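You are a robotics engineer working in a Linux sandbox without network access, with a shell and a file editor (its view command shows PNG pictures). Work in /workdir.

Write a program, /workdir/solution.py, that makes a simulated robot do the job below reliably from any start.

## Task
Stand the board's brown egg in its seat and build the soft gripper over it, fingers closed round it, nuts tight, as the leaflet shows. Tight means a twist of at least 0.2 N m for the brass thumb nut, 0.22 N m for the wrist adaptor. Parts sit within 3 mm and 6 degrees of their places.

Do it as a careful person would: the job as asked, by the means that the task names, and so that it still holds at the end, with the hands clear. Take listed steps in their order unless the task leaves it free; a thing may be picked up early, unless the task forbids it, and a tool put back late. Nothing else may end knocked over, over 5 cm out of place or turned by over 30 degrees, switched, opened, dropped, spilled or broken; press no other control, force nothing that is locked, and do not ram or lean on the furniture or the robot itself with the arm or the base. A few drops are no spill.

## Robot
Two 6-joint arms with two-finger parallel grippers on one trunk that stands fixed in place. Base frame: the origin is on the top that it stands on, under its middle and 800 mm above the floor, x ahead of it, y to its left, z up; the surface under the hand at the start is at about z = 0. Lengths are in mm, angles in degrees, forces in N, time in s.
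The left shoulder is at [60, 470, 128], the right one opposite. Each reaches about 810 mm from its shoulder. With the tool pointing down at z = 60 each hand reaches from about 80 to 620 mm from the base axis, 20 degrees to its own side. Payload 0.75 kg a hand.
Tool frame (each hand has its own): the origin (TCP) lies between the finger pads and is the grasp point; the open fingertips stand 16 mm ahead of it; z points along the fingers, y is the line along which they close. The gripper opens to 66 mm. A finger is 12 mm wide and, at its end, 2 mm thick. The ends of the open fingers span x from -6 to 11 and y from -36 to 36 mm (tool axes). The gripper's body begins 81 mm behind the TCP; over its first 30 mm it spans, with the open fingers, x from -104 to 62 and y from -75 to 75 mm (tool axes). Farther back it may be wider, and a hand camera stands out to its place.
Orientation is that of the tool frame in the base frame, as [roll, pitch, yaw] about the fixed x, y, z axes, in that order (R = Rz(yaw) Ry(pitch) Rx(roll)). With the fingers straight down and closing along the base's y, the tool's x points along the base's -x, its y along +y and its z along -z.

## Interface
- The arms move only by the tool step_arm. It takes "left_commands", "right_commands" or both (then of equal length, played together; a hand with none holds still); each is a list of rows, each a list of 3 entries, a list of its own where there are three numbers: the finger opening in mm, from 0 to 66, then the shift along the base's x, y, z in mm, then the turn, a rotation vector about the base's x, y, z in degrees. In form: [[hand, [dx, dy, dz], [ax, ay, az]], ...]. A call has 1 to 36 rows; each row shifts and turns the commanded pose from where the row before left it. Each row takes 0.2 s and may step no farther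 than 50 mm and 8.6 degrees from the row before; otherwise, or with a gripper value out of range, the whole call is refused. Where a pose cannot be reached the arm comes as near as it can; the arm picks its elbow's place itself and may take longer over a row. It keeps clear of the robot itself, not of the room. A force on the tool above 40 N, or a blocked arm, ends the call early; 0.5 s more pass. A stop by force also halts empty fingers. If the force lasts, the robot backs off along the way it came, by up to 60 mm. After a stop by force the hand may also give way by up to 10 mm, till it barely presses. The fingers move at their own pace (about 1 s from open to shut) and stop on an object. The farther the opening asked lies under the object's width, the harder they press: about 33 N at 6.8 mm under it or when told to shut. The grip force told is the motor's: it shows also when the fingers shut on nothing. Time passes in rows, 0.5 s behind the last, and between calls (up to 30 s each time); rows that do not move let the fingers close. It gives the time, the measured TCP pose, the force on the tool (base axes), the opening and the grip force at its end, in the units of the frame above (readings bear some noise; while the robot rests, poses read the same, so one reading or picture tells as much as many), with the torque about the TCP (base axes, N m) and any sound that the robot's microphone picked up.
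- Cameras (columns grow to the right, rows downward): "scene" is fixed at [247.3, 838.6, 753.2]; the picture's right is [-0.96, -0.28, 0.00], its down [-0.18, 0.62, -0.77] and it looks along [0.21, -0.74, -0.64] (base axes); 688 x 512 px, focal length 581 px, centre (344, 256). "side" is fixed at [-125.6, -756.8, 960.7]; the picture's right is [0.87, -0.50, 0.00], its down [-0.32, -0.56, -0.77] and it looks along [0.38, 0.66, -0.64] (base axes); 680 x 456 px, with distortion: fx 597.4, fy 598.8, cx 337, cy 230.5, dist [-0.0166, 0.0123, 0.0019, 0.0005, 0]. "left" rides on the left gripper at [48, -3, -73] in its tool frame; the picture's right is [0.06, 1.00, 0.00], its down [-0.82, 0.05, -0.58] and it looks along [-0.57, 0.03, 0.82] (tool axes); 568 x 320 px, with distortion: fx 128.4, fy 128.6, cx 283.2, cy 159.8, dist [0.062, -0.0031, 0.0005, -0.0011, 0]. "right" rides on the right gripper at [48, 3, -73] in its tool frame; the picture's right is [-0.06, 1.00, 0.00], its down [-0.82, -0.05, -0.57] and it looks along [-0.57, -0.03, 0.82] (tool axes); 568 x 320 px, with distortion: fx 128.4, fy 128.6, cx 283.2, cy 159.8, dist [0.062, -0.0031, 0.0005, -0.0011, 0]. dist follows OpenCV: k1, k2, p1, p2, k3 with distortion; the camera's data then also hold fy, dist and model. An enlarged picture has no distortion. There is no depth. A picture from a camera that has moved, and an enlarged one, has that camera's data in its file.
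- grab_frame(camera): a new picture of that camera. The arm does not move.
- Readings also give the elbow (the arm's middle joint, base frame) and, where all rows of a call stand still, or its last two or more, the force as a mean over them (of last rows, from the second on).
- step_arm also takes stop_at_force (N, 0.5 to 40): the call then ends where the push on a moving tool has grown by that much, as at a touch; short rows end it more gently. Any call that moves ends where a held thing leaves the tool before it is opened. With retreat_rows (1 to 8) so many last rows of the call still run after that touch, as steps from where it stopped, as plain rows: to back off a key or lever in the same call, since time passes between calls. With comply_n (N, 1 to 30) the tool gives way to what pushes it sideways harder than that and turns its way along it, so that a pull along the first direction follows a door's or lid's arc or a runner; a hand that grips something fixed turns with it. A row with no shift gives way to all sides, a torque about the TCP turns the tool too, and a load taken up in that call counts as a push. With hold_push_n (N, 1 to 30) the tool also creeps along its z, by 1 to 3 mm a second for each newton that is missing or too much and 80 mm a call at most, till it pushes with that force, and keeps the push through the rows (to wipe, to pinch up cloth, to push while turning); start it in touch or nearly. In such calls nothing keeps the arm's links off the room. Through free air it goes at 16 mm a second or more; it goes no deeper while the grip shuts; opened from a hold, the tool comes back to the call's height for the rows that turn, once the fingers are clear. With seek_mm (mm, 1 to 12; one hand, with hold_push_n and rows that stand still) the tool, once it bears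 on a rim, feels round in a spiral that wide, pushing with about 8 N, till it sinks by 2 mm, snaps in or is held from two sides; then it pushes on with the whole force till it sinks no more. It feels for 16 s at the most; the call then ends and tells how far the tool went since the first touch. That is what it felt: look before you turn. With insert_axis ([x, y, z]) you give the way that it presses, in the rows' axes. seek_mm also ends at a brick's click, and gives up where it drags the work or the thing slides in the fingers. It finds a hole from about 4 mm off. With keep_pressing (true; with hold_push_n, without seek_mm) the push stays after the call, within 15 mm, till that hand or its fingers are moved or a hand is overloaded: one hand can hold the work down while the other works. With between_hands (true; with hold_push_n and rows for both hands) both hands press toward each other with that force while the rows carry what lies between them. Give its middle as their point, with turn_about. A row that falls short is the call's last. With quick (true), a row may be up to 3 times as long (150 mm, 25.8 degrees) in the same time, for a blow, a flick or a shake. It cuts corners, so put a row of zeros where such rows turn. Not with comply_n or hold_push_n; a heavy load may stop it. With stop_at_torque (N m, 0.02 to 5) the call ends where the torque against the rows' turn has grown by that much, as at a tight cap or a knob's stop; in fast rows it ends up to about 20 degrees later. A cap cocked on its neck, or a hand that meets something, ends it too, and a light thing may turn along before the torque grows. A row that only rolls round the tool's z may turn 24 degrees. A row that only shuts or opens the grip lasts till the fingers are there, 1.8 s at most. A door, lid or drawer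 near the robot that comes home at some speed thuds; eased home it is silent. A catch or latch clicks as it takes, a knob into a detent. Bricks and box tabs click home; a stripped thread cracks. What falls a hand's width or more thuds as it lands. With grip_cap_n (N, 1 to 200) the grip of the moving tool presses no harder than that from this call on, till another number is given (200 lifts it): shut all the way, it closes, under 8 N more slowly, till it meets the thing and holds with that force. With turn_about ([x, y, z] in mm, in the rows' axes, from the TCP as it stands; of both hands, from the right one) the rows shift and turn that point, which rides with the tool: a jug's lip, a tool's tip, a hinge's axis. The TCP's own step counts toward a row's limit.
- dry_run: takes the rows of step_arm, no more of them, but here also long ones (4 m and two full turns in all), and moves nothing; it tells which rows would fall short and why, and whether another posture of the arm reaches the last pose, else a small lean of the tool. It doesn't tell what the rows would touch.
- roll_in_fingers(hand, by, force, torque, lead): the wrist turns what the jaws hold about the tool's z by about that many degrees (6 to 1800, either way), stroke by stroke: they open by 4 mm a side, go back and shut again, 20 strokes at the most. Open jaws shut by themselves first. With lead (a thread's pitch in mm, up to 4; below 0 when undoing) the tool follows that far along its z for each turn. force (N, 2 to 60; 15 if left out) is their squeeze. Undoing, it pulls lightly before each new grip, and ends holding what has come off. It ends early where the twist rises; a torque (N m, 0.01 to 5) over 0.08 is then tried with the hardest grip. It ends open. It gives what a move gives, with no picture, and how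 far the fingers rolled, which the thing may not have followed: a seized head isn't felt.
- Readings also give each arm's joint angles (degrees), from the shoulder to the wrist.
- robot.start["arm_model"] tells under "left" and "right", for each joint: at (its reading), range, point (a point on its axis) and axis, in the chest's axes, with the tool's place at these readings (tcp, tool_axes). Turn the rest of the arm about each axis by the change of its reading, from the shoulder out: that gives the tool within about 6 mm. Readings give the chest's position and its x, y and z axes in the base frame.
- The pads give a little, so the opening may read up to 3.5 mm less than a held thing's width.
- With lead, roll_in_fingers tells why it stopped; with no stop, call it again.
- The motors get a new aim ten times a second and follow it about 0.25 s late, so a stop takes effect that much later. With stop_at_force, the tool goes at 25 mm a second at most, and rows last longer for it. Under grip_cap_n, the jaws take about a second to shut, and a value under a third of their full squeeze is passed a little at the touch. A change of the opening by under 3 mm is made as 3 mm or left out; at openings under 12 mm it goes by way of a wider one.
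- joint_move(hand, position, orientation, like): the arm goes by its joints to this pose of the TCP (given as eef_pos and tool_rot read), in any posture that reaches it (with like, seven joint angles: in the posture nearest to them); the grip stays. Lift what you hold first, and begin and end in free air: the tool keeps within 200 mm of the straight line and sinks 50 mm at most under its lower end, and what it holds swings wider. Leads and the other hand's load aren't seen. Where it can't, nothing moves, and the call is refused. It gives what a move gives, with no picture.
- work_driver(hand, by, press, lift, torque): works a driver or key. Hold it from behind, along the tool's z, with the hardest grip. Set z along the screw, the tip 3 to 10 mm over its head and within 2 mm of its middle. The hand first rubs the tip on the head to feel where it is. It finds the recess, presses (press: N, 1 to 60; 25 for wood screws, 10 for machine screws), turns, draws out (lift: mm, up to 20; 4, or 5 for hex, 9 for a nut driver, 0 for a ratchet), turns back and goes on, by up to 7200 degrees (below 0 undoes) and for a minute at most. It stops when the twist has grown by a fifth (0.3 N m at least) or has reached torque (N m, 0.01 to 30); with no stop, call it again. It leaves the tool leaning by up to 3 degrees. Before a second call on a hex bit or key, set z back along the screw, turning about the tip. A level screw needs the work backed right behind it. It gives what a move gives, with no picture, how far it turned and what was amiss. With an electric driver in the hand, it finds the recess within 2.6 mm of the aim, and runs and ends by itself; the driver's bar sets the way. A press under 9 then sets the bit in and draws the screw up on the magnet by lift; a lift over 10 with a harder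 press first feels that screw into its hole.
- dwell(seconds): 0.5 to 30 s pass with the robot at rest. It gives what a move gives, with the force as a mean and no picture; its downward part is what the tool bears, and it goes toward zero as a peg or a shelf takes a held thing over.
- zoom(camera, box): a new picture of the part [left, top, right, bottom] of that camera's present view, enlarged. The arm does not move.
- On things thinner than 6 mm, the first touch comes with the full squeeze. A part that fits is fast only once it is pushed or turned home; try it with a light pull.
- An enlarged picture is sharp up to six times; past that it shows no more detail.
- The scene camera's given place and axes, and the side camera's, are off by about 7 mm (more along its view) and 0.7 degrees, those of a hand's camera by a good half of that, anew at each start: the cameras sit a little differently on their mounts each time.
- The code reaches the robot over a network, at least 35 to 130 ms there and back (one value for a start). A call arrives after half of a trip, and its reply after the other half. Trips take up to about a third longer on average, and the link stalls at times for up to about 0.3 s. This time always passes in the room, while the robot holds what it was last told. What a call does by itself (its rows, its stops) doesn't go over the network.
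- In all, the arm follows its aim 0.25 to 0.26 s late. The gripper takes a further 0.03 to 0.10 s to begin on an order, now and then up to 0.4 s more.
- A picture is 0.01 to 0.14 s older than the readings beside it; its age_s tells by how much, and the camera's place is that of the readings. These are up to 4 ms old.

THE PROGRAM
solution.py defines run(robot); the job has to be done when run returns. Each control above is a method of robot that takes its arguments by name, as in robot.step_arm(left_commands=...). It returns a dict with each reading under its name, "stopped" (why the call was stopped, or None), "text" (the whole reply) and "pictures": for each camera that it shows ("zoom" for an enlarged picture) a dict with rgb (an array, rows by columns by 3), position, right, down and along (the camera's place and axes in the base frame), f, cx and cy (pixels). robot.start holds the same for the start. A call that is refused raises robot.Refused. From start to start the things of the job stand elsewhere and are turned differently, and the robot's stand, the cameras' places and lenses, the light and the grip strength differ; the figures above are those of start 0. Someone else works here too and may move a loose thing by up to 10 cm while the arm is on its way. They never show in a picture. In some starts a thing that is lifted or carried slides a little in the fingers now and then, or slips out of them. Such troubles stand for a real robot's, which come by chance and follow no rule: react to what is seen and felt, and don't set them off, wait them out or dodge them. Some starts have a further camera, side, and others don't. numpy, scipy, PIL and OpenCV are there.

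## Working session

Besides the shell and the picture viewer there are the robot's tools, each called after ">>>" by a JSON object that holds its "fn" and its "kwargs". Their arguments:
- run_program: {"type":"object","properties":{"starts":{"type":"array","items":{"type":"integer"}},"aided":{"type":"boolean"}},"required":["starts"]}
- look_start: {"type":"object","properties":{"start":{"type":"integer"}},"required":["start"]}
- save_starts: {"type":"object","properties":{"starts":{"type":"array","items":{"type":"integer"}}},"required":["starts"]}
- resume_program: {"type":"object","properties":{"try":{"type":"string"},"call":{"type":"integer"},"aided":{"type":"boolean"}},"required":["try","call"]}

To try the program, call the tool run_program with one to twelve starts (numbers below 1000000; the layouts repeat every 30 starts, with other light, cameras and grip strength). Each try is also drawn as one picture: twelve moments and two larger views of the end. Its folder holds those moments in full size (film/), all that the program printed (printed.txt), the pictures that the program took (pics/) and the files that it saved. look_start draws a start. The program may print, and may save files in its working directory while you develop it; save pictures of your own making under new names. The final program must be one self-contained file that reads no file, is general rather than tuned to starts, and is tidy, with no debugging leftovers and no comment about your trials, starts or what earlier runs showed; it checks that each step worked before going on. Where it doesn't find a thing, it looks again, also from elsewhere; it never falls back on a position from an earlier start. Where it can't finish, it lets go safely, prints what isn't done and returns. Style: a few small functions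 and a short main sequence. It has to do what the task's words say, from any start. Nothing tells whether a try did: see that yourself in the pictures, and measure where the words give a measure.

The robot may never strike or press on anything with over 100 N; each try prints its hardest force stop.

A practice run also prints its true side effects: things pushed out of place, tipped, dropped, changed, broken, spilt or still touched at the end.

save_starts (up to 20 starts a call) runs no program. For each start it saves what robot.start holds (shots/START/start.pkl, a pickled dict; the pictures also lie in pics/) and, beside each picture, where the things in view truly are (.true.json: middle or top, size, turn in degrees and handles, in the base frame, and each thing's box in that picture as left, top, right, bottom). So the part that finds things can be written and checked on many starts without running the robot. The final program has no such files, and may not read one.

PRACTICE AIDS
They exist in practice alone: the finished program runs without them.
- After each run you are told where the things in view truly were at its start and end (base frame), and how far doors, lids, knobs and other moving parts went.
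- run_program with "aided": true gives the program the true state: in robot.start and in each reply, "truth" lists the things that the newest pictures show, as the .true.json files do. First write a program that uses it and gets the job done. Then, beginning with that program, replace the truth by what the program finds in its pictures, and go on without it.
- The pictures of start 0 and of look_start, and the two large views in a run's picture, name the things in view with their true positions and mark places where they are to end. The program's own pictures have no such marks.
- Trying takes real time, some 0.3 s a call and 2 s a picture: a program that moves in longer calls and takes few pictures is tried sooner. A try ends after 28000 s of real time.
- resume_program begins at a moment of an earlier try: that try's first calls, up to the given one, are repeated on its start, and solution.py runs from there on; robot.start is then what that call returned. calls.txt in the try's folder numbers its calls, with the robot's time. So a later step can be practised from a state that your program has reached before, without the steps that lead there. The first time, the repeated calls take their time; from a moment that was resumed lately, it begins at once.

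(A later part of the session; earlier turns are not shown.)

```bash
cd /workdir; ls; wc -l src/*; ls dev; cat build.py
```

```text
build.py
dev
lay.py
pics
runs
sheet.py
shots
solution.py
src
src_0
src_1
start0
   134 src/a_geometry.py
   237 src/b_shapes.py
   258 src/c_vision.py
    85 src/d_belief.py
   246 src/e_arm.py
    82 src/f_space.py
   253 src/g_cell.py
   189 src/h_parts.py
   434 src/i_handling.py
   126 src/j_job.py
  2044 total
__pycache__
base.py
cams006.pkl
fit005.pkl
hooks.py
id17.pkl
kin.py
mo.py
mock.py
mont.py
o0.txt
o1.txt
plot.py
r_exp.py
r_job.py
r_look.py
r_noise.py
r_sag.py
r_survey.py
resume.txt
sfit.py
shapes.py
sol.py
sum.sh
t1.py
t10.py
t11.py
t12.py
t13.py
t14.py
t15.py
t16.py
t17.py
t18.py
t19.py
t2.py
t20.py
t21.py
t22.py
t23.py
t24.py
t25.py
t26.py
t27.py
t28.py
t29.py
t3.py
t4.py
t40.py
t41.py
t5.py
t6.py
t7.py
t8.py
t9.py
tints.pkl
truth.py
v1.py
v2.py
v3.py
v4.py
vis.py
import glob,sys,os
here=os.path.dirname(os.path.abspath(__file__))
code=''.join(open(f).read() for f in sorted(glob.glob(here+'/src/[a-z]_*.py'))).rstrip()+'\n'
open(here+'/dev/sol.py','w').write(code)
if len(sys.argv)>1:
    extra=''.join('\n\n'+open(here+'/dev/'+f).read() for f in sys.argv[1:] if f!='final')
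    open(here+'/solution.py','w').write(code+extra)
```

```bash
cd /workdir; cat src/a_geometry.py src/b_shapes.py
```

```text
"""Builds the soft gripper on its trial stand, round the board's egg.

Every thing is a small model of edges and convex solids. The models are fitted to the edges in the camera
pictures, and one Kalman filter keeps the places of the things together with the errors of arms and cameras.
Lengths are in mm, angles in degrees, and poses are 4 x 4 matrices, often stacked.
"""
from collections import namedtuple
from functools import lru_cache
from itertools import islice

import cv2
import numpy as np
from scipy.sparse.csgraph import dijkstra
from scipy.spatial import ConvexHull
from scipy.spatial.transform import Rotation

cv2.setNumThreads(1)
X, Y, Z = np.eye(3)
norm = np.linalg.norm


class Setback(Exception):
    """A step did not work out. It may be tried again."""


# ---------------------------------------------------------------------------------------------- geometry

def unit(v):
    return v / np.maximum(norm(v, axis=-1, keepdims=True), 1e-12)


def angle(a, b):
    return np.degrees(np.arccos(np.clip((unit(a) * unit(b)).sum(-1), -1, 1)))


def frame(axes, at):
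    T = np.zeros(np.broadcast_shapes(np.shape(axes)[:-2], np.shape(at)[:-1]) + (4, 4))
    T[..., :3, :3], T[..., :3, 3], T[..., 3, 3] = axes, at, 1
    return T


def pose(turn=(0, 0, 0), at=(0, 0, 0)):
    """The pose with this rotation vector and this origin."""
    axes = Rotation.from_rotvec(np.reshape(turn, (-1, 3)), degrees=True).as_matrix()
    return frame(axes.reshape(np.shape(turn) + (3,)), at)


def about(axis, degrees):
    return pose(np.multiply.outer(degrees, axis))


def along(axis, distance):
    return frame(np.eye(3), np.multiply.outer(distance, axis))


def inv(T):
    axes = T[..., :3, :3].swapaxes(-1, -2)
    return frame(axes, -(axes @ T[..., :3, 3:])[..., 0])


def move(T, points):
    if np.ndim(points) == 1:
        return T[..., :3, :3] @ points + T[..., :3, 3]
    return points @ T[..., :3, :3].swapaxes(-1, -2) + T[..., None, :3, 3]


def twist(T):
    """Origin and rotation vector of a pose, as six numbers."""
    turn = Rotation.from_matrix(T[..., :3, :3].reshape(-1, 3, 3)).as_rotvec(degrees=True)
    return np.concatenate([T[..., :3, 3], turn.reshape(T.shape[:-2] + (3,))], -1)


def untwist(six):
    return pose(six[..., 3:], six[..., :3])


def adjoint(T):
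    """Carries a small twist from the frame T to the frame that T is given in."""
    axes = T[:3, :3]
    return np.block([[axes, np.radians(np.cross(T[:3, 3], axes.T).T)], [np.zeros((3, 3)), axes]])


def swing(a, b):
    """The smallest turn that takes direction a to direction b."""
    return pose(unit(np.cross(a, b) + 1e-9 * X) * np.expand_dims(angle(a, b), -1))


def pivot(point, T):
    """The motion T, carried out about a point."""
    return pose(at=point) @ T @ pose(at=-np.asarray(point))


def spread(*sigmas):
    return np.diag(np.square(np.hstack(sigmas)).astype(float))


def combine(a, b):
    """All products of two stacks of poses."""
    return (a.reshape(-1, 1, 4, 4) @ b.reshape(1, -1, 4, 4)).reshape(-1, 4, 4)


def directions(count):
    """Up, down, and directions spread evenly between."""
    k = np.arange(count)
    return move(about(Z, 137.5 * k) @ about(Y, np.degrees(np.arccos(1 - 2 * k / (count - 1)))), Z)


def arc(radius, first=0, last=330, at=(0, 0), step=30):
    a = np.radians(np.linspace(first, last, int(np.ceil(abs(last - first) / step)) + 1))
    return np.c_[np.cos(a), np.sin(a)] * radius + at


def turned(outline, degrees):
    return np.asarray(outline, float) @ about(Z, degrees)[:2, :2].T


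def thrice(outline):
    return np.vstack([turned(outline, a) for a in (0, 120, 240)])


def rect(x0, x1, y0, y1):
    return np.array([[x0, y0], [x1, y0], [x1, y1], [x0, y1]], float)


def grid(area, step, z=0):
    """Points all over a rect."""
    xs, ys = (np.arange(a, b, step) for a, b in zip(area[0], area[2]))
    return np.stack(np.meshgrid(xs, ys, z, indexing='ij'), -1).reshape(-1, 3)


def within(area, points):
    return ((points[..., :2] > area[0]) & (points[..., :2] < area[2])).all(-1)


# ------------------------------------------------------------------------------------------------ shapes

class Shape:
    """Edges to look for, and convex solids that hide things and must not be hit."""

    def __init__(self, step=1.0):
        self.step = step
        self.edges = np.zeros((0, 10))  # point, tangent, outward, length
        self.rounds = np.zeros((0, 7))  # axis x and y, radius, z, normal r and z, length
        self.corners, self.faces, self.tints = [], [], []

    def line(self, a, b, outward):
        a, b = np.array([a, b], float)
        count = max(1, round(norm(b - a) / self.step))
        points = a + (np.arange(count)[:, None] + .5) / count * (b - a)
        rest = np.r_[unit(b - a), unit(np.array(outward, float)), norm(b - a) / count]
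        self.edges = np.vstack([self.edges, np.c_[points, np.tile(rest, (count, 1))]])
        return self

    def circle(self, radius, z, outward, at=(0, 0)):
        count = max(16, round(2 * np.pi * radius / self.step))
        ray = move(about(Z, np.arange(count) * 360 / count), X)
        self.edges = np.vstack([self.edges, np.c_[
            ray * radius + (*at, z), np.cross(Z, ray), unit(outward[0] * ray + outward[1] * Z),
            np.full(count, 2 * np.pi * radius / count)]])
        return self

    def hole(self, radius, z, side, at=(0, 0)):
        return self.circle(radius, z, (0, side), at)

    def solid(self, points, tint=None):
        hull = ConvexHull(points)
        self.corners.append(hull.points[hull.vertices])
        self.faces.append(hull.equations[np.unique(hull.equations.round(3) + 0., True, axis=0)[1]])
        self.tints.append(tint)
        return self

    def block(self, outline, z0, z1, tint=None):
        return self.solid([(*p, z) for p in outline for z in (z0, z1)], tint)

    def rim(self, outline, z0, z1):
        """The edges of a plate whose outline runs anticlockwise."""
        points = outline[norm(outline - np.roll(outline, 1, 0), axis=1) > 1e-3]
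        after = np.roll(points, -1, 0)
        normals = turned(unit(after - points), -90)
        for p, q, n, before in zip(points, after, normals, np.roll(normals, 1, 0)):
            self.line((*p, z0), (*q, z0), (*n, -1)).line((*p, z1), (*q, z1), (*n, 1))
            if n @ before < .8:
                self.line((*p, z0), (*p, z1), (*(n + before), 0))
        return self

    def plate(self, outline, z0, z1, tint=None):
        return self.rim(outline, z0, z1).block(outline, z0, z1, tint)

    def lathe(self, profile, tint=None, at=(0, 0), rims=(-1,)):
        """A convex body of revolution. The profile lists radius and height from the bottom up."""
        profile = np.array(profile, float)
        for a, b in zip(profile, profile[1:]):
            count = max(1, round(norm(b - a) / self.step))
            points = a + (np.arange(count)[:, None] + .5) / count * (b - a)
            rest = np.r_[turned(unit(b - a), -90), norm(b - a) / count]
            self.rounds = np.vstack([self.rounds, np.c_[np.tile(at, (count, 1)), points,
                                                        np.tile(rest, (count, 1))]])
        for i in rims:
            self.circle(*profile[i], (1, -1 if i == 0 else 1), at)
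        kept = profile[np.unique(np.linspace(0, len(profile) - 1, 7).round().astype(int))]
        return self.solid([(*p, z) for radius, z in kept for p in arc(radius, at=at)], tint)

    def rod(self, radius, z0, z1, tint=None, at=(0, 0), rims=(0, -1)):
        return self.lathe([(radius, z0), (radius, z1)], tint, at, rims)

    def pin(self, radius, z0, z1, tint=None, at=(0, 0), taper=(1, 1)):
        return self.lathe([(radius, z0), (radius, z1 - taper[1]), (radius - taper[0], z1)], tint, at)

    def done(self, middle=None):
        most = max(map(len, self.faces))
        self.planes = np.array([np.resize(f, (most, 4)) for f in self.faces], np.float32)
        middles = [(c.min(0) + c.max(0)) / 2 for c in self.corners]
        self.balls = np.array([(*m, norm(c - m, axis=1).max()) for m, c in zip(middles, self.corners)])
        self.points = np.vstack(self.corners)
        self.middle = Z * ((self.points[:, 2].min() + self.points[:, 2].max()) / 2 if middle is None else middle)
        self.radius = norm(self.points - self.middle, axis=1).max()
        return self

    def hides(self, points, eye):
        """Which of the points the solids hide from the eye."""
        rays, middles = eye - points, self.balls[:, :3]
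        t = np.clip((middles @ rays.T - (points * rays).sum(1)) / (rays * rays).sum(1), 0, 1)
        miss = points + t[..., None] * rays - middles[:, None]
        solid, i = np.nonzero((miss * miss).sum(2) < self.balls[:, 3:] ** 2)
        planes = self.planes[solid]
        a = np.einsum('nkj,nj->nk', planes[..., :3], points[i].astype(np.float32)) + planes[..., 3]
        b = (self.planes[..., :3] @ eye + self.planes[..., 3])[solid]
        t = a / np.where(abs(a - b) < 1e-9, -1e-9, a - b)
        hit = np.where(a > b, t, 0).max(1, initial=0) < np.where(a > b, 1, t).min(1, initial=1)
        return np.bincount(i[hit], minlength=len(points)) > 0

    def outline(self, eye):
        """Points on the edges and contours that the eye sees, with outward normals and seen lengths."""
        points, tangents, outward = np.split(self.edges[:, :9], 3, 1)
        across = np.cross(tangents, unit(points - eye))
        across *= np.where((across * outward).sum(1) < 0, -1, 1)[:, None]
        found = [(points, unit(across), self.edges[:, 9] * norm(across, axis=1), outward)]
        x, y, radius, z, nr, nz, length = self.rounds.T
        cos = (nr * radius + nz * (z - eye[2])) / np.maximum(nr * np.hypot(eye[0] - x, eye[1] - y), 1e-9)
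        seen = abs(cos) < .995
        for side in (1, -1):
            a = np.arctan2(eye[1] - y, eye[0] - x) + side * np.arccos(np.clip(cos, -1, 1))
            c, s = np.cos(a), np.sin(a)
            points, normals = np.c_[x + radius * c, y + radius * s, z], np.c_[nr * c, nr * s, nz]
            lengths = length * norm(np.cross(np.c_[-nz * c, -nz * s, nr], unit(points - eye)), axis=1)
            found.append((points[seen], normals[seen], lengths[seen], normals[seen]))
        points, normals, lengths, outward = map(np.concatenate, zip(*found))
        seen = ~self.hides(points + .25 * outward, eye)
        return points[seen], normals[seen], lengths[seen]


class Squashed(Shape):
    """A soft shape, pressed to a share of its width across a direction."""

    def __init__(self, shape, across, share):
        vars(self).update(vars(shape))
        self.press = np.eye(3) - (1 - share) * np.outer(across, across)

    def outline(self, eye):
        undo = np.linalg.inv(self.press)
        points, normals, lengths = super().outline(undo @ eye)
        return points @ self.press, unit(normals @ undo), lengths


class Ovoid(Shape):
    """One smooth body of revolution, whose contour is traced evenly from any side."""

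    def outline(self, eye):
        normals = move(swing(Z, eye - self.middle) @ about(Z, np.arange(0, 360, 2.5)), X)
        for _ in range(3):
            radius, z = (np.interp(normals[:, 2], self.rounds[:, 5], self.rounds[:, k]) for k in (2, 3))
            points = np.c_[radius[:, None] * unit(normals[:, :2]), z]
            normals = unit(np.cross(np.cross(eye - points, normals), eye - points))
        return points, normals, norm(points - np.roll(points, 1, 0), axis=1)


POSTS = thrice([(70, 0)])
RACK_SLOTS = [(100, y) for y in (-256, -200, -144)]
SPARE_EGG = (-61, 358)
BOARD_EDGE, FOAM_EDGE, EGG_REST = rect(-115, 144.5, -300, 300), rect(-122, 298, -307, 404), (-80.3, 258)


def add_board(shape):
    """The board with its rack, egg rest and mat. The origin lies on the board, under the middle of the stand."""
    shape.plate(BOARD_EDGE, -8, 0).plate(FOAM_EDGE, -23, -8).plate(rect(120, 126, -285, -115), 0, 122, 'metal')
    shape.circle(23, 14, (1, 1), EGG_REST).hole(19, 14, 1, EGG_REST)
    for a in range(0, 360, 60):
        shape.block(np.r_[arc(23, a, a + 60), arc(21, a, a + 60, step=60)] + EGG_REST, 0, 14, 'metal')
    ends = [-285] + [y + side for _, y in RACK_SLOTS for side in (-11.25, 11.25)] + [-115]
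    for a, b in zip(ends[::2], ends[1::2]):
        shape.plate(rect(74, 120, a, b), 116, 122, 'metal')
    return shape


def add_stand(shape):
    foot = np.vstack([arc(18, 0, 345, post, 15) for post in POSTS] + [arc(56, 0, 345, step=15)])
    shape.plate(foot[ConvexHull(foot).vertices], 0, 12, 'metal').pin(4.8, 12, 22, 'metal')
    for post in POSTS:
        shape.rod(8, 12, 152, 'metal', post).pin(4, 152, 174, 'metal', post)
    return shape


def egg_shape():
    a = np.linspace(.01, np.pi - .01, 120)
    up = -np.cos(a)
    profile = np.c_[21.5 * np.sin(a) * (1 - .09 * up - .02 * up * up), 28.5 * (1 + up)]
    return Ovoid(9).lathe(profile, 'shell', rims=()).done()


def palm_shape():
    shape, tine = Shape(1.5), np.array([(32, -16), (56, -16), (56, -10.5), (52, -6.5), (28.8, -6.5)])
    fork = turned(np.vstack([tine, tine[::-1] * (1, -1)]), 60)
    shape.rim(thrice(np.vstack([arc(12, -90, 90, (70, 0), 20), arc(35.8, 19.6, 33.4), fork,
                                arc(35.8, 86.6, 100.4)])), 0, 8).block(arc(28.8), 0, 8, 'white')
    for a, post in zip((0, 120, 240), POSTS):
        shape.block(turned([*arc(12, -90, 90, (70, 0), 45), (0, 12), (0, -12)], a), 0, 8, 'white')
        shape.hole(4.6, 8, 1, post)
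        for side in (1, -1):
            shape.block(turned(np.r_[tine[1:4], [(15, -6.5), (15, -16)]] * (1, side), a + 60), 0, 8, 'white')
    return shape.rod(9, 8, 32, 'white').pin(4, 32, 58).done(6)


def manifold_shape():
    shape = Shape(1.5).block(arc(22), 0, 12, 'white').hole(4.8, 12, 1)
    shape.rim(thrice(np.vstack([arc(11, -90, 90, (40, 0), 20), arc(22, 30, 90, step=15)])), 0, 12)
    for a in (0, 120, 240):
        shape.block(turned([*arc(11, -90, 90, (40, 0), 45), (0, 11), (0, -11)], a), 0, 12, 'white')
        shape.hole(5.1, 12, 1, turned((40, 0), a))
    return shape.done()


def finger_shape():
    """The head, barb and flange of a bellows finger. The bellows hang below and curl toward -x."""
    shape = Shape().plate(rect(-10.7, 10.7, -13.5, 13.5), 0, 16, 'white').pin(4, 16, 35, 'brass', taper=(1.5, 3))
    shape.plate(rect(-10.3, 10.3, -9.7, 9.7), -17, -9.5, 'white').block(rect(-10, 10, -6, 6), -9.5, 0)
    spine = [(0, -17), (0, -40), (-2, -63), (-6, -86), (-12, -107)]
    for ends in zip(spine, spine[1:]):
        shape.solid([(x + dx, y, z) for x, z in ends for dx in (-9, 10) for y in (-10, 10)], 'white')
    return shape.done(8)


@lru_cache(64)
def jaws_shape(opening):
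    """The two fingers of a hand in the tool frame, with the parts of the hand that its camera sees."""
    shape = Shape()
    for side in (1, -1):
        def place(*points):
            return (np.array(points, float) + (0, opening / 2, 0)) * (1, side, 1)
        near, far, heel, back, root = place((9.03, -.1, 15.25), (-.81, -.1, 15.25), (9.03, 1.6, 15.25),
                                            (21.01, 27.74, -44), (-26.32, 7.11, -55))
        shape.line(near, far, (0, -side, 1)).line(near, heel, (1, 0, 1))
        shape.line(heel, back, (1, side, .5)).line(far, root, (-1, -side, 0))
        shape.solid([near, far, heel, far + heel - near, back, root, *place((22, 5.5, -44), (-26, 23, -55))],
                    'black')
        shape.solid(place(*[(x, y, z) for x, z in arc(10.8, 0, 345, (17.83, -51.81), 15) for y in (6, 45)]))
        shape.solid(place(*[(x, y, z) for x in (-26, 20) for y in (7, 45) for z in (-50, -80)]))
    return shape.block(rect(-60, 25, -90, 90), -90, -70).done()


BOARD, STAND = add_board(Shape(3)).done(), add_stand(Shape(2)).done()
STATION = add_stand(add_board(Shape(4))).done()
EGG, PALM, MANIFOLD, FINGER = egg_shape(), palm_shape(), manifold_shape(), finger_shape()
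SEAT = Shape().rod(17.9, 0, 27.9, 'black').hole(16.5, 27.9, 1).hole(5.2, 0, -1).done()
SEAT_FOOT = Shape().block(arc(17.9), 0, 27.9).hole(5.2, 0, -1).done()
NUT = Shape(.7).rod(7.95, .2, 5.3, 'brass').rod(12.7, 5.3, 14.8, 'brass').hole(4.45, 14.8, 1).hole(4.45, .2, -1).done()
RING = Shape(.5).rod(8, .3, 9.7, 'blue').hole(4.35, 9.7, 1).hole(4.35, .3, -1).done()
ADAPTOR = Shape().rod(21, .3, 17.5, 'metal').rod(20.2, 17.5, 29.8, 'metal', rims=(-1,)).rod(6.85, 29.8, 32.7, 'brass')
ADAPTOR = ADAPTOR.pin(3.45, 32.7, 44.7, 'brass', taper=(1, 2)).hole(4.4, .3, -1).done(16)
COUPLING = Shape(.6).rod(7.4, .3, 13.7, 'metal').rod(7.9, 13.7, 25.6, 'blue').hole(4.65, .3, -1).done(18)
```

```bash
cd /workdir; cat src/c_vision.py src/d_belief.py
```

```text
# ------------------------------------------------------------------------------------------------ vision

Marks = namedtuple('Marks', 'points normals weights pixels across gain')
Fit = namedtuple('Fit', 'pose step info score seen')

# Middle and spread of the logarithms of brightness, red over green and green over blue, next to the board's.
TINTS = {'blue': ((-.3, -.85, -.7), (2.5, .55, .55)), 'brass': ((-.4, .1, 1), (2, .4, .6)),
         'shell': ((.15, .2, .2), (1, .12, .18)), 'black': ((-1.4, -.18, -.18), (1.05, .14, .16)),
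         'white': ((.85, -.16, -.11), (.6, .08, .1)), 'metal': ((.4, -.18, -.15), (.9, .1, .13))}


class View:
    """A picture, with the pose that its camera had and the shapes that stood about."""

    def __init__(self, picture):
        self.rgb, self.dist = picture['rgb'], picture.get('dist')
        self.focal = np.array([picture['f'], picture.get('fy', picture['f'])])
        self.centre = np.array([picture['cx'], picture['cy']]) - .5
        self.size = np.array(self.rgb.shape[1::-1])
        self.image = cv2.GaussianBlur(np.sqrt(self.rgb.astype(np.float32) + 4) * 16, (0, 0), .8)
        u, _, vt = np.linalg.svd(np.array([picture[k] for k in ('right', 'down', 'along')]).T)
        self.told = frame(u @ vt, picture['position'])
        self.pose, self.blockers, self.maps = self.told, [], {}

    def project(self, points):
        """The pixels of points in the camera's frame."""
        flat = points[..., :2] / np.maximum(points[..., 2:], 1e-3)
        if self.dist is not None:
            k1, k2, p1, p2, k3 = self.dist
            r2, a, b = np.minimum((flat ** 2).sum(-1, keepdims=True), 9), flat[..., :1], flat[..., 1:]
            flat = flat * (1 + k1 * r2 + k2 * r2 ** 2 + k3 * r2 ** 3) + np.concatenate(
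                [2 * p1 * a * b + p2 * (r2 + 2 * a * a), p1 * (r2 + 2 * b * b) + 2 * p2 * a * b], -1)
        return flat * self.focal + self.centre

    def pixel(self, points):
        return self.project(move(inv(self.pose), points))

    def ray(self, pixel):
        """The direction in which a pixel of an enlarged picture looks."""
        return self.pose[:3, :3] @ unit(np.r_[(pixel - self.centre) / self.focal, 1])

    def inside(self, pixels, margin=2):
        return ((pixels > margin) & (pixels < self.size - 1 - margin)).all(-1)

    def marks(self, shape, T, owner=None, blocked=True):
        """Where the edges of a shape at pose T would show."""
        eye, local = self.pose[:3, 3], inv(self.pose) @ T
        points, normals, lengths = shape.outline(move(inv(T), eye))
        seen = move(local, points)
        keep = np.flatnonzero(self.inside(self.project(seen)) & (seen[:, 2] > 15))
        for other, body, place in self.blockers:
            if blocked and other is not owner:
                probes = move(inv(place) @ T, points[keep] + .4 * normals[keep])
                origin = move(inv(place), eye)
                keep = keep[~body.hides(probes + .6 * unit(origin - probes), origin)]
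        seen, outward = seen[keep], normals[keep] @ local[:3, :3].T
        pixels = self.project(seen)
        tangent = (self.project(seen + .05 * np.cross(outward, unit(seen))) - pixels) / .05
        across = unit(tangent[:, ::-1] * (1, -1))
        gain = ((self.project(seen + .05 * outward) - pixels) / .05 * across).sum(1)
        weights = np.minimum(lengths[keep] * norm(tangent, axis=1), 4) / 4
        return Marks(points[keep], normals[keep], weights, pixels, across * np.sign(gain)[:, None], abs(gain))

    def shows(self, points, owner=None):
        """Which of the points are in the picture, and not hidden."""
        seen = self.inside(self.pixel(points)) & (move(inv(self.pose), points)[:, 2] > 15)
        for other, body, place in self.blockers:
            if other is not owner:
                seen[seen] = ~body.hides(move(inv(place), points[seen]), move(inv(place), self.pose[:3, 3]))
        return seen

    def peaks(self, marks, reach):
        """Offsets and strengths of the four best picture edges across each mark."""
        steps = np.arange(-reach - 1, reach + 1.01, .5)
        grid = marks.pixels[:, None] + steps[:, None] * marks.across[:, None]
        sideways = marks.across[:, None, ::-1] * (-1.5, 1.5)
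        profile = sum(cv2.remap(self.image, (grid + k * sideways).astype(np.float32), None, cv2.INTER_LINEAR,
                                borderMode=cv2.BORDER_REPLICATE) for k in (-1, 0, 1)) / 3
        slope = norm(profile[:, 2:] - profile[:, :-2], axis=2)
        a, b, c = slope[:, :-2], slope[:, 1:-1], slope[:, 2:]
        peak = (b > a) & (b >= c)
        offsets = steps[2:-2] + peak * .25 * (a - c) / np.minimum(a - 2 * b + c, -1e-6)
        strengths = peak * (b * b / (b * b + 49)) ** 1.5
        best = np.argsort(-strengths / (1 + (steps[2:-2] / reach) ** 2), axis=1)[:, :4]
        return np.take_along_axis(offsets, best, 1), np.take_along_axis(strengths, best, 1)

    def edge_maps(self, shrink):
        """The strength of the edges in eight directions, in a shrunken copy of the picture."""
        if shrink not in self.maps:
            image = cv2.resize(self.image, None, fx=1 / shrink, fy=1 / shrink, interpolation=cv2.INTER_AREA)
            gx, gy = (cv2.Sobel(image, -1, *d, scale=1 / 8) for d in ((1, 0), (0, 1)))
            xx, yy, xy = (gx * gx).sum(2), (gy * gy).sum(2), (gx * gy).sum(2)
            maps = []
            for a in np.arange(8, dtype=np.float32) * np.pi / 8:
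                power = xx * np.cos(a) ** 2 + yy * np.sin(a) ** 2 + xy * np.sin(2 * a)
                edge = cv2.GaussianBlur((power / (xx + yy + 1e-6)) ** 3 * power / (power + 25), (0, 0), .8)
                maps.append(edge - .7 * cv2.blur(edge, (11, 11)))
            self.maps[shrink] = np.array(maps)
        return self.maps[shrink]

    def support(self, pixels, across, shrink):
        """The edge strength at these pixels, across these directions."""
        maps = self.edge_maps(shrink)
        u, v = np.moveaxis(((pixels + .5) / shrink).astype(int), -1, 0)
        way = np.round(np.arctan2(across[..., 1], across[..., 0]) / np.pi * 8).astype(int) % 8
        return maps[way, v.clip(0, maps.shape[1] - 1), u.clip(0, maps.shape[2] - 1)] * self.inside(pixels)

    def tint(self, name):
        """How well each pixel has this tint."""
        if name not in self.maps:
            logs = np.log((cv2.blur(self.rgb, (3, 3)) + 6.) / (self.camera.board_colour() + 6), dtype=np.float32)
            features = np.dstack([logs.mean(2), logs[..., :2] - logs[..., 1:]])
            middle, width = np.float32(TINTS[name])
            self.maps[name] = np.exp(-np.square(np.square((features - middle) / width)).sum(2))
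        return self.maps[name]

    def paint(self, shape, T):
        """A picture that numbers the tints which a shape at pose T would show."""
        labels = np.full(self.rgb.shape[:2], 255, np.uint8)
        for k in np.argsort(-norm(move(T, shape.balls[:, :3]) - self.pose[:3, 3], axis=1)):
            corners = move(inv(self.pose) @ T, shape.corners[k])
            if shape.tints[k] and corners[:, 2].min() > 5:
                outline = cv2.convexHull(self.project(corners).round().astype(np.int32))
                cv2.fillConvexPoly(labels, outline, list(TINTS).index(shape.tints[k]))
        return labels

    def likeness(self, shape, T):
        """The share of a shape's picture that has the tints it should have."""
        labels = self.paint(shape, T)
        shares = [self.tint(name)[labels == k] for k, name in enumerate(TINTS) if name in shape.tints]
        return sum(share.sum() for share in shares) / (sum(map(len, shares)) + 1)

    def patches(self, name, centres, radius):
        """How much more of a tint there is on balls of this radius than round them, known things aside."""
        alike = [k for k, other in enumerate(TINTS) if other == name or {name, other} == {'white', 'metal'}]
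        known = np.any([np.isin(self.paint(shape, T), alike) for _, shape, T in self.blockers], 0)
        table = cv2.integral(self.tint(name) * (1 - cv2.dilate(known.astype(np.uint8), np.ones((5, 5)))))
        seen, sums = move(inv(self.pose), centres), []
        for size in (.7, 1.1, 1.9):
            half = size * radius * self.focal / np.maximum(seen[:, 2:], 30)
            (u0, v0), (u1, v1) = [(self.project(seen) + 1 + k * half).astype(int).clip(0, self.size).T for k in (-1, 1)]
            sums.append((table[v1, u1] - table[v0, u1] - table[v1, u0] + table[v0, u0], (u1 - u0) * (v1 - v0)))
        inner, outer = sums[0], np.subtract(sums[2], sums[1])
        return inner[0] / np.maximum(inner[1], 1) - .4 * outer[0] / np.maximum(outer[1], 1)

    def slide(self, marks, reach):
        """The shift of up to reach pixels that lays the marks on the picture's edges, and how well."""
        shrink = int(np.clip(np.ceil(reach / 12), 1, 4))
        steps = np.arange(-(reach // shrink), reach // shrink + 1) * shrink
        shifts = np.stack(np.meshgrid(steps, steps), -1).reshape(-1, 2)
        few = slice(None, None, len(marks.weights) // 200 + 1)
        weights = marks.weights[few]
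        scores = self.support(marks.pixels[few] + shifts[:, None], marks.across[few], shrink) @ weights
        scores *= (1 - .15 * (shifts ** 2).sum(1) / reach ** 2) / weights.sum()
        return shifts[scores.argmax()], scores.max()


def attraction(offsets, strengths, expected, sigma):
    """How far the nearby edges draw each mark, and how sure it is that there is one."""
    weights = strengths * np.exp(-.5 * ((offsets - expected[:, None]) / sigma) ** 2)
    total = weights.sum(1)
    return (weights * offsets).sum(1) / np.maximum(total, 1e-9) - expected, total / (total + .12)


def sensitivity(marks):
    """Pixels that each mark moves across its edge for a twist of the shape."""
    return np.c_[marks.normals, np.radians(np.cross(marks.points, marks.normals))] * marks.gain[:, None]


def refine(shape, start, doubt, views, owner=None, widths=(4, 2, 1), guess=None, slack=0.01):
    """Fits a shape to the edges in the views. Its pose is start, with the covariance doubt.

    Each view may also be off by a shift of about slack (mm), and may show the shape a little too fat or too big.
    """
    size = 6 + 4 * len(views)
    x, prior = np.zeros(size), np.zeros((size, size))
    x[:6], prior[:6, :6] = 0 if guess is None else guess, np.linalg.inv(doubt + 1e-8 * np.eye(6))
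    prior[6:, 6:] = np.linalg.inv(spread(*[(slack, slack, .12, .25 / shape.radius)] * len(views)))
    for width in widths:
        rows = []
        for i, view in enumerate(views):
            marks = view.marks(shape, start @ untwist(x[:6]), owner)
            if len(marks.weights) > 5:
                slope, own = np.zeros((len(marks.weights), size)), slice(6 + 4 * i, 10 + 4 * i)
                outward = ((marks.pixels - marks.pixels.mean(0)) * marks.across).sum(1)
                slope[:, :6] = sensitivity(marks)
                slope[:, own] = np.c_[marks.across * marks.gain[:, None], marks.gain + 2, outward]
                marks = marks._replace(pixels=marks.pixels + marks.across * (slope[:, own] @ x[own])[:, None])
                rows.append((slope, marks.weights, *view.peaks(marks, int(2.5 * width + 1))))
        if not rows:
            return Fit(start, np.zeros(6), np.zeros((6, 6)), 0, 0)
        slope, weights, offsets, strengths = map(np.concatenate, zip(*rows))
        step = np.zeros(size)
        for k in range(8):
            sigma = width * (1 - .05 * k)
            pull, sure = attraction(offsets, strengths, slope @ step, sigma)
            weighted = slope.T * weights * sure / max(sigma, 1) ** 2
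            info = weighted @ slope + prior
            step += np.linalg.solve(info, weighted @ pull - prior @ (x + step)) * (1.5 if 0 < k < 6 else 1)
        x += step
    sure = attraction(offsets, strengths, slope @ step, 1)[1]
    info = info[:6, :6] - info[:6, 6:] @ np.linalg.solve(info[6:, 6:], info[6:, :6]) - prior[:6, :6]
    return Fit(start @ untwist(x[:6]), x[:6], info, weights @ sure / weights.sum(), weights.sum())


def track(shape, start, doubt, view, owner=None):
    """Fits a shape in one view, searching as widely as the doubt about its pose calls for."""
    marks = view.marks(shape, start, owner)
    if len(marks.weights) < 6:
        return Fit(start, np.zeros(6), np.zeros((6, 6)), 0, 0)
    slope = sensitivity(marks)
    blur = np.sqrt(np.average(((slope @ doubt) * slope).sum(1), weights=marks.weights))
    widths = [w for w in (4, 2.5) if w < 1.5 * blur] + [1.6, 1]
    draws = np.random.default_rng(0).multivariate_normal(np.zeros(6), doubt, 12 * (blur > 4), 'ignore')
    guesses = []
    for guess in np.r_[np.zeros((1, 6)), draws, -draws][:25 * (blur > 2)]:
        marks = view.marks(shape, start @ untwist(guess), owner)
        if len(marks.weights) > 5:
            slope = sensitivity(marks)
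            shift, score = view.slide(marks, int(min(3.5 * blur, 60)))
            gain = doubt @ (slope.T * marks.weights)
            guesses.append((score, guess + np.linalg.solve(gain @ slope + np.eye(6), gain @ marks.across @ shift)))
    guesses = [None] + [guess for _, guess in sorted(guesses, key=lambda g: -g[0])[:3]]
    fits = [refine(shape, start, doubt, [view], owner, widths, guess) for guess in guesses]
    return max(fits, key=lambda fit: fit.score - .003 * surprise(fit, doubt))


def identify(shape, poses, centre, views, owner=None):
    """Tries a shape in all these poses about a point. Gives the weight of the evidence, and the best fit."""
    guesses = []
    for T in pose(at=centre) @ poses:
        info, pull, total = .02 * np.eye(3), np.zeros(3), 0
        for view in views:
            marks, axes = view.marks(shape, T, owner, blocked=False), view.pose[:3, :2]
            if len(marks.weights) > 5:
                scale = view.focal[0] / norm(view.pose[:3, 3] - centre)
                shift, score = view.slide(marks, int(min(5 + shape.radius / 6, 19) * scale) + 1)
                info, pull = info + axes @ axes.T, pull + axes @ shift / scale
                total += score * marks.weights.sum() ** .5
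        guesses.append((total, pose(at=np.linalg.solve(info, pull)) @ T))
    found = []
    for _, T in sorted(guesses, key=lambda guess: -guess[0])[:6]:
        widths = [w for w in (8, 6, 4) if w < (1.2 + shape.radius / 12) * scale_of(views, centre)] + [2.5, 1.5, 1]
        fit = refine(shape, T, loose(shape.middle, 4, 15), views, owner, widths, slack=1.5)
        likeness = np.mean([view.likeness(shape, fit.pose) for view in views])
        found.append(((fit.score + .5 * likeness - .7) * fit.seen ** .5, fit, likeness))
    return max(found, key=lambda item: item[0])


def scale_of(views, point):
    """The pixels to a millimetre at a point."""
    return np.mean([view.focal[0] / norm(view.pose[:3, 3] - point) for view in views])


def surprise(fit, doubt):
    return fit.step @ np.linalg.solve(doubt + 1e-6 * np.eye(6), fit.step)


# ------------------------------------------------------------------------------------------------ belief

class Thing:
    """Something rigid, placed in the frame of its parent, or in the base frame."""

    def __init__(self, shape, local, parent=None, sway=np.zeros(6)):
        self.shape, self.local, self.parent, self.sway, self.span = shape, local, parent, sway, slice(0)

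    def drift(self, scale):
        """The doubt that a push of this size adds."""
        return spread(np.minimum(np.multiply(scale, self.sway), (60, 60, 1, 1, 1, 15)))

    def world(self):
        return self.local if self.parent is None else self.parent.world() @ self.local

    def slope(self):
        return np.eye(6)

    def nudge(self, step):
        self.local = self.local @ untwist(step)


class Belief:
    """A Kalman filter over the errors of all things, arms and cameras."""

    def __init__(self):
        self.nodes, self.cov = [], np.zeros((0, 0))

    def reset(self, node, doubt):
        """Takes a node in, or forgets what was learnt about its errors."""
        if node not in self.nodes:
            self.nodes.append(node)
            node.span = slice(len(self.cov), len(self.cov) + len(doubt))
            self.cov = np.pad(self.cov, (0, len(doubt)))
        self.cov[node.span] = self.cov[:, node.span] = 0
        return self.loosen(node, doubt)

    def loosen(self, node, doubt):
        self.cov[node.span, node.span] += doubt
        return node

    def jolt(self, thing, scale=1):
        """Allows for a thing, and for all that it stands on, having been pushed."""
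        while isinstance(thing, Thing):
            thing = self.loosen(thing, thing.drift(scale)).parent

    def slope(self, thing, other):
        """How the pose of a thing, seen from another, depends on all the errors."""
        slope, back = np.zeros((6, len(self.cov))), inv(thing.world())
        for node, sign in ((thing, 1), (other, -1)):
            while node is not None:
                slope[:, node.span] += sign * adjoint(back @ node.world()) @ node.slope()
                node = node.parent
        return slope

    def doubt(self, thing, other):
        slope = self.slope(thing, other)
        return slope @ self.cov @ slope.T

    def learn(self, thing, camera, fit):
        """Takes in a fit that started from the present belief. No fit counts as exact."""
        slope, doubt = self.slope(thing, camera), self.doubt(thing, camera)
        floor = np.linalg.inv(np.eye(6) + fit.info @ loose(thing.shape.middle, .1, 12 / thing.shape.radius))
        pull = floor @ (fit.info @ fit.step + np.linalg.solve(doubt + 1e-8 * np.eye(6), fit.step))
        gain = self.cov @ slope.T @ np.linalg.inv(np.eye(6) + floor @ fit.info @ doubt)
        self.cov = self.cov - gain @ floor @ fit.info @ slope @ self.cov
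        self.cov = (self.cov + self.cov.T) / 2
        for node in self.nodes:
            node.nudge(gain[node.span] @ pull)

    def adopt(self, thing, parent):
        """From now on the thing moves with this parent."""
        slope = self.slope(thing, parent)
        rows = slope @ self.cov
        self.cov[thing.span], self.cov[:, thing.span] = rows, rows.T
        self.cov[thing.span, thing.span] = rows @ slope.T
        thing.local, thing.parent = inv(np.eye(4) if parent is None else parent.world()) @ thing.world(), parent


def loose(where, shift, turn):
    """The covariance of a pose that may shift, and may turn about a point or in a frame."""
    carry = adjoint(where if np.ndim(where) == 2 else pose(at=where))
    return carry @ spread(np.broadcast_to(shift, 3), np.broadcast_to(turn, 3)) @ carry.T
```

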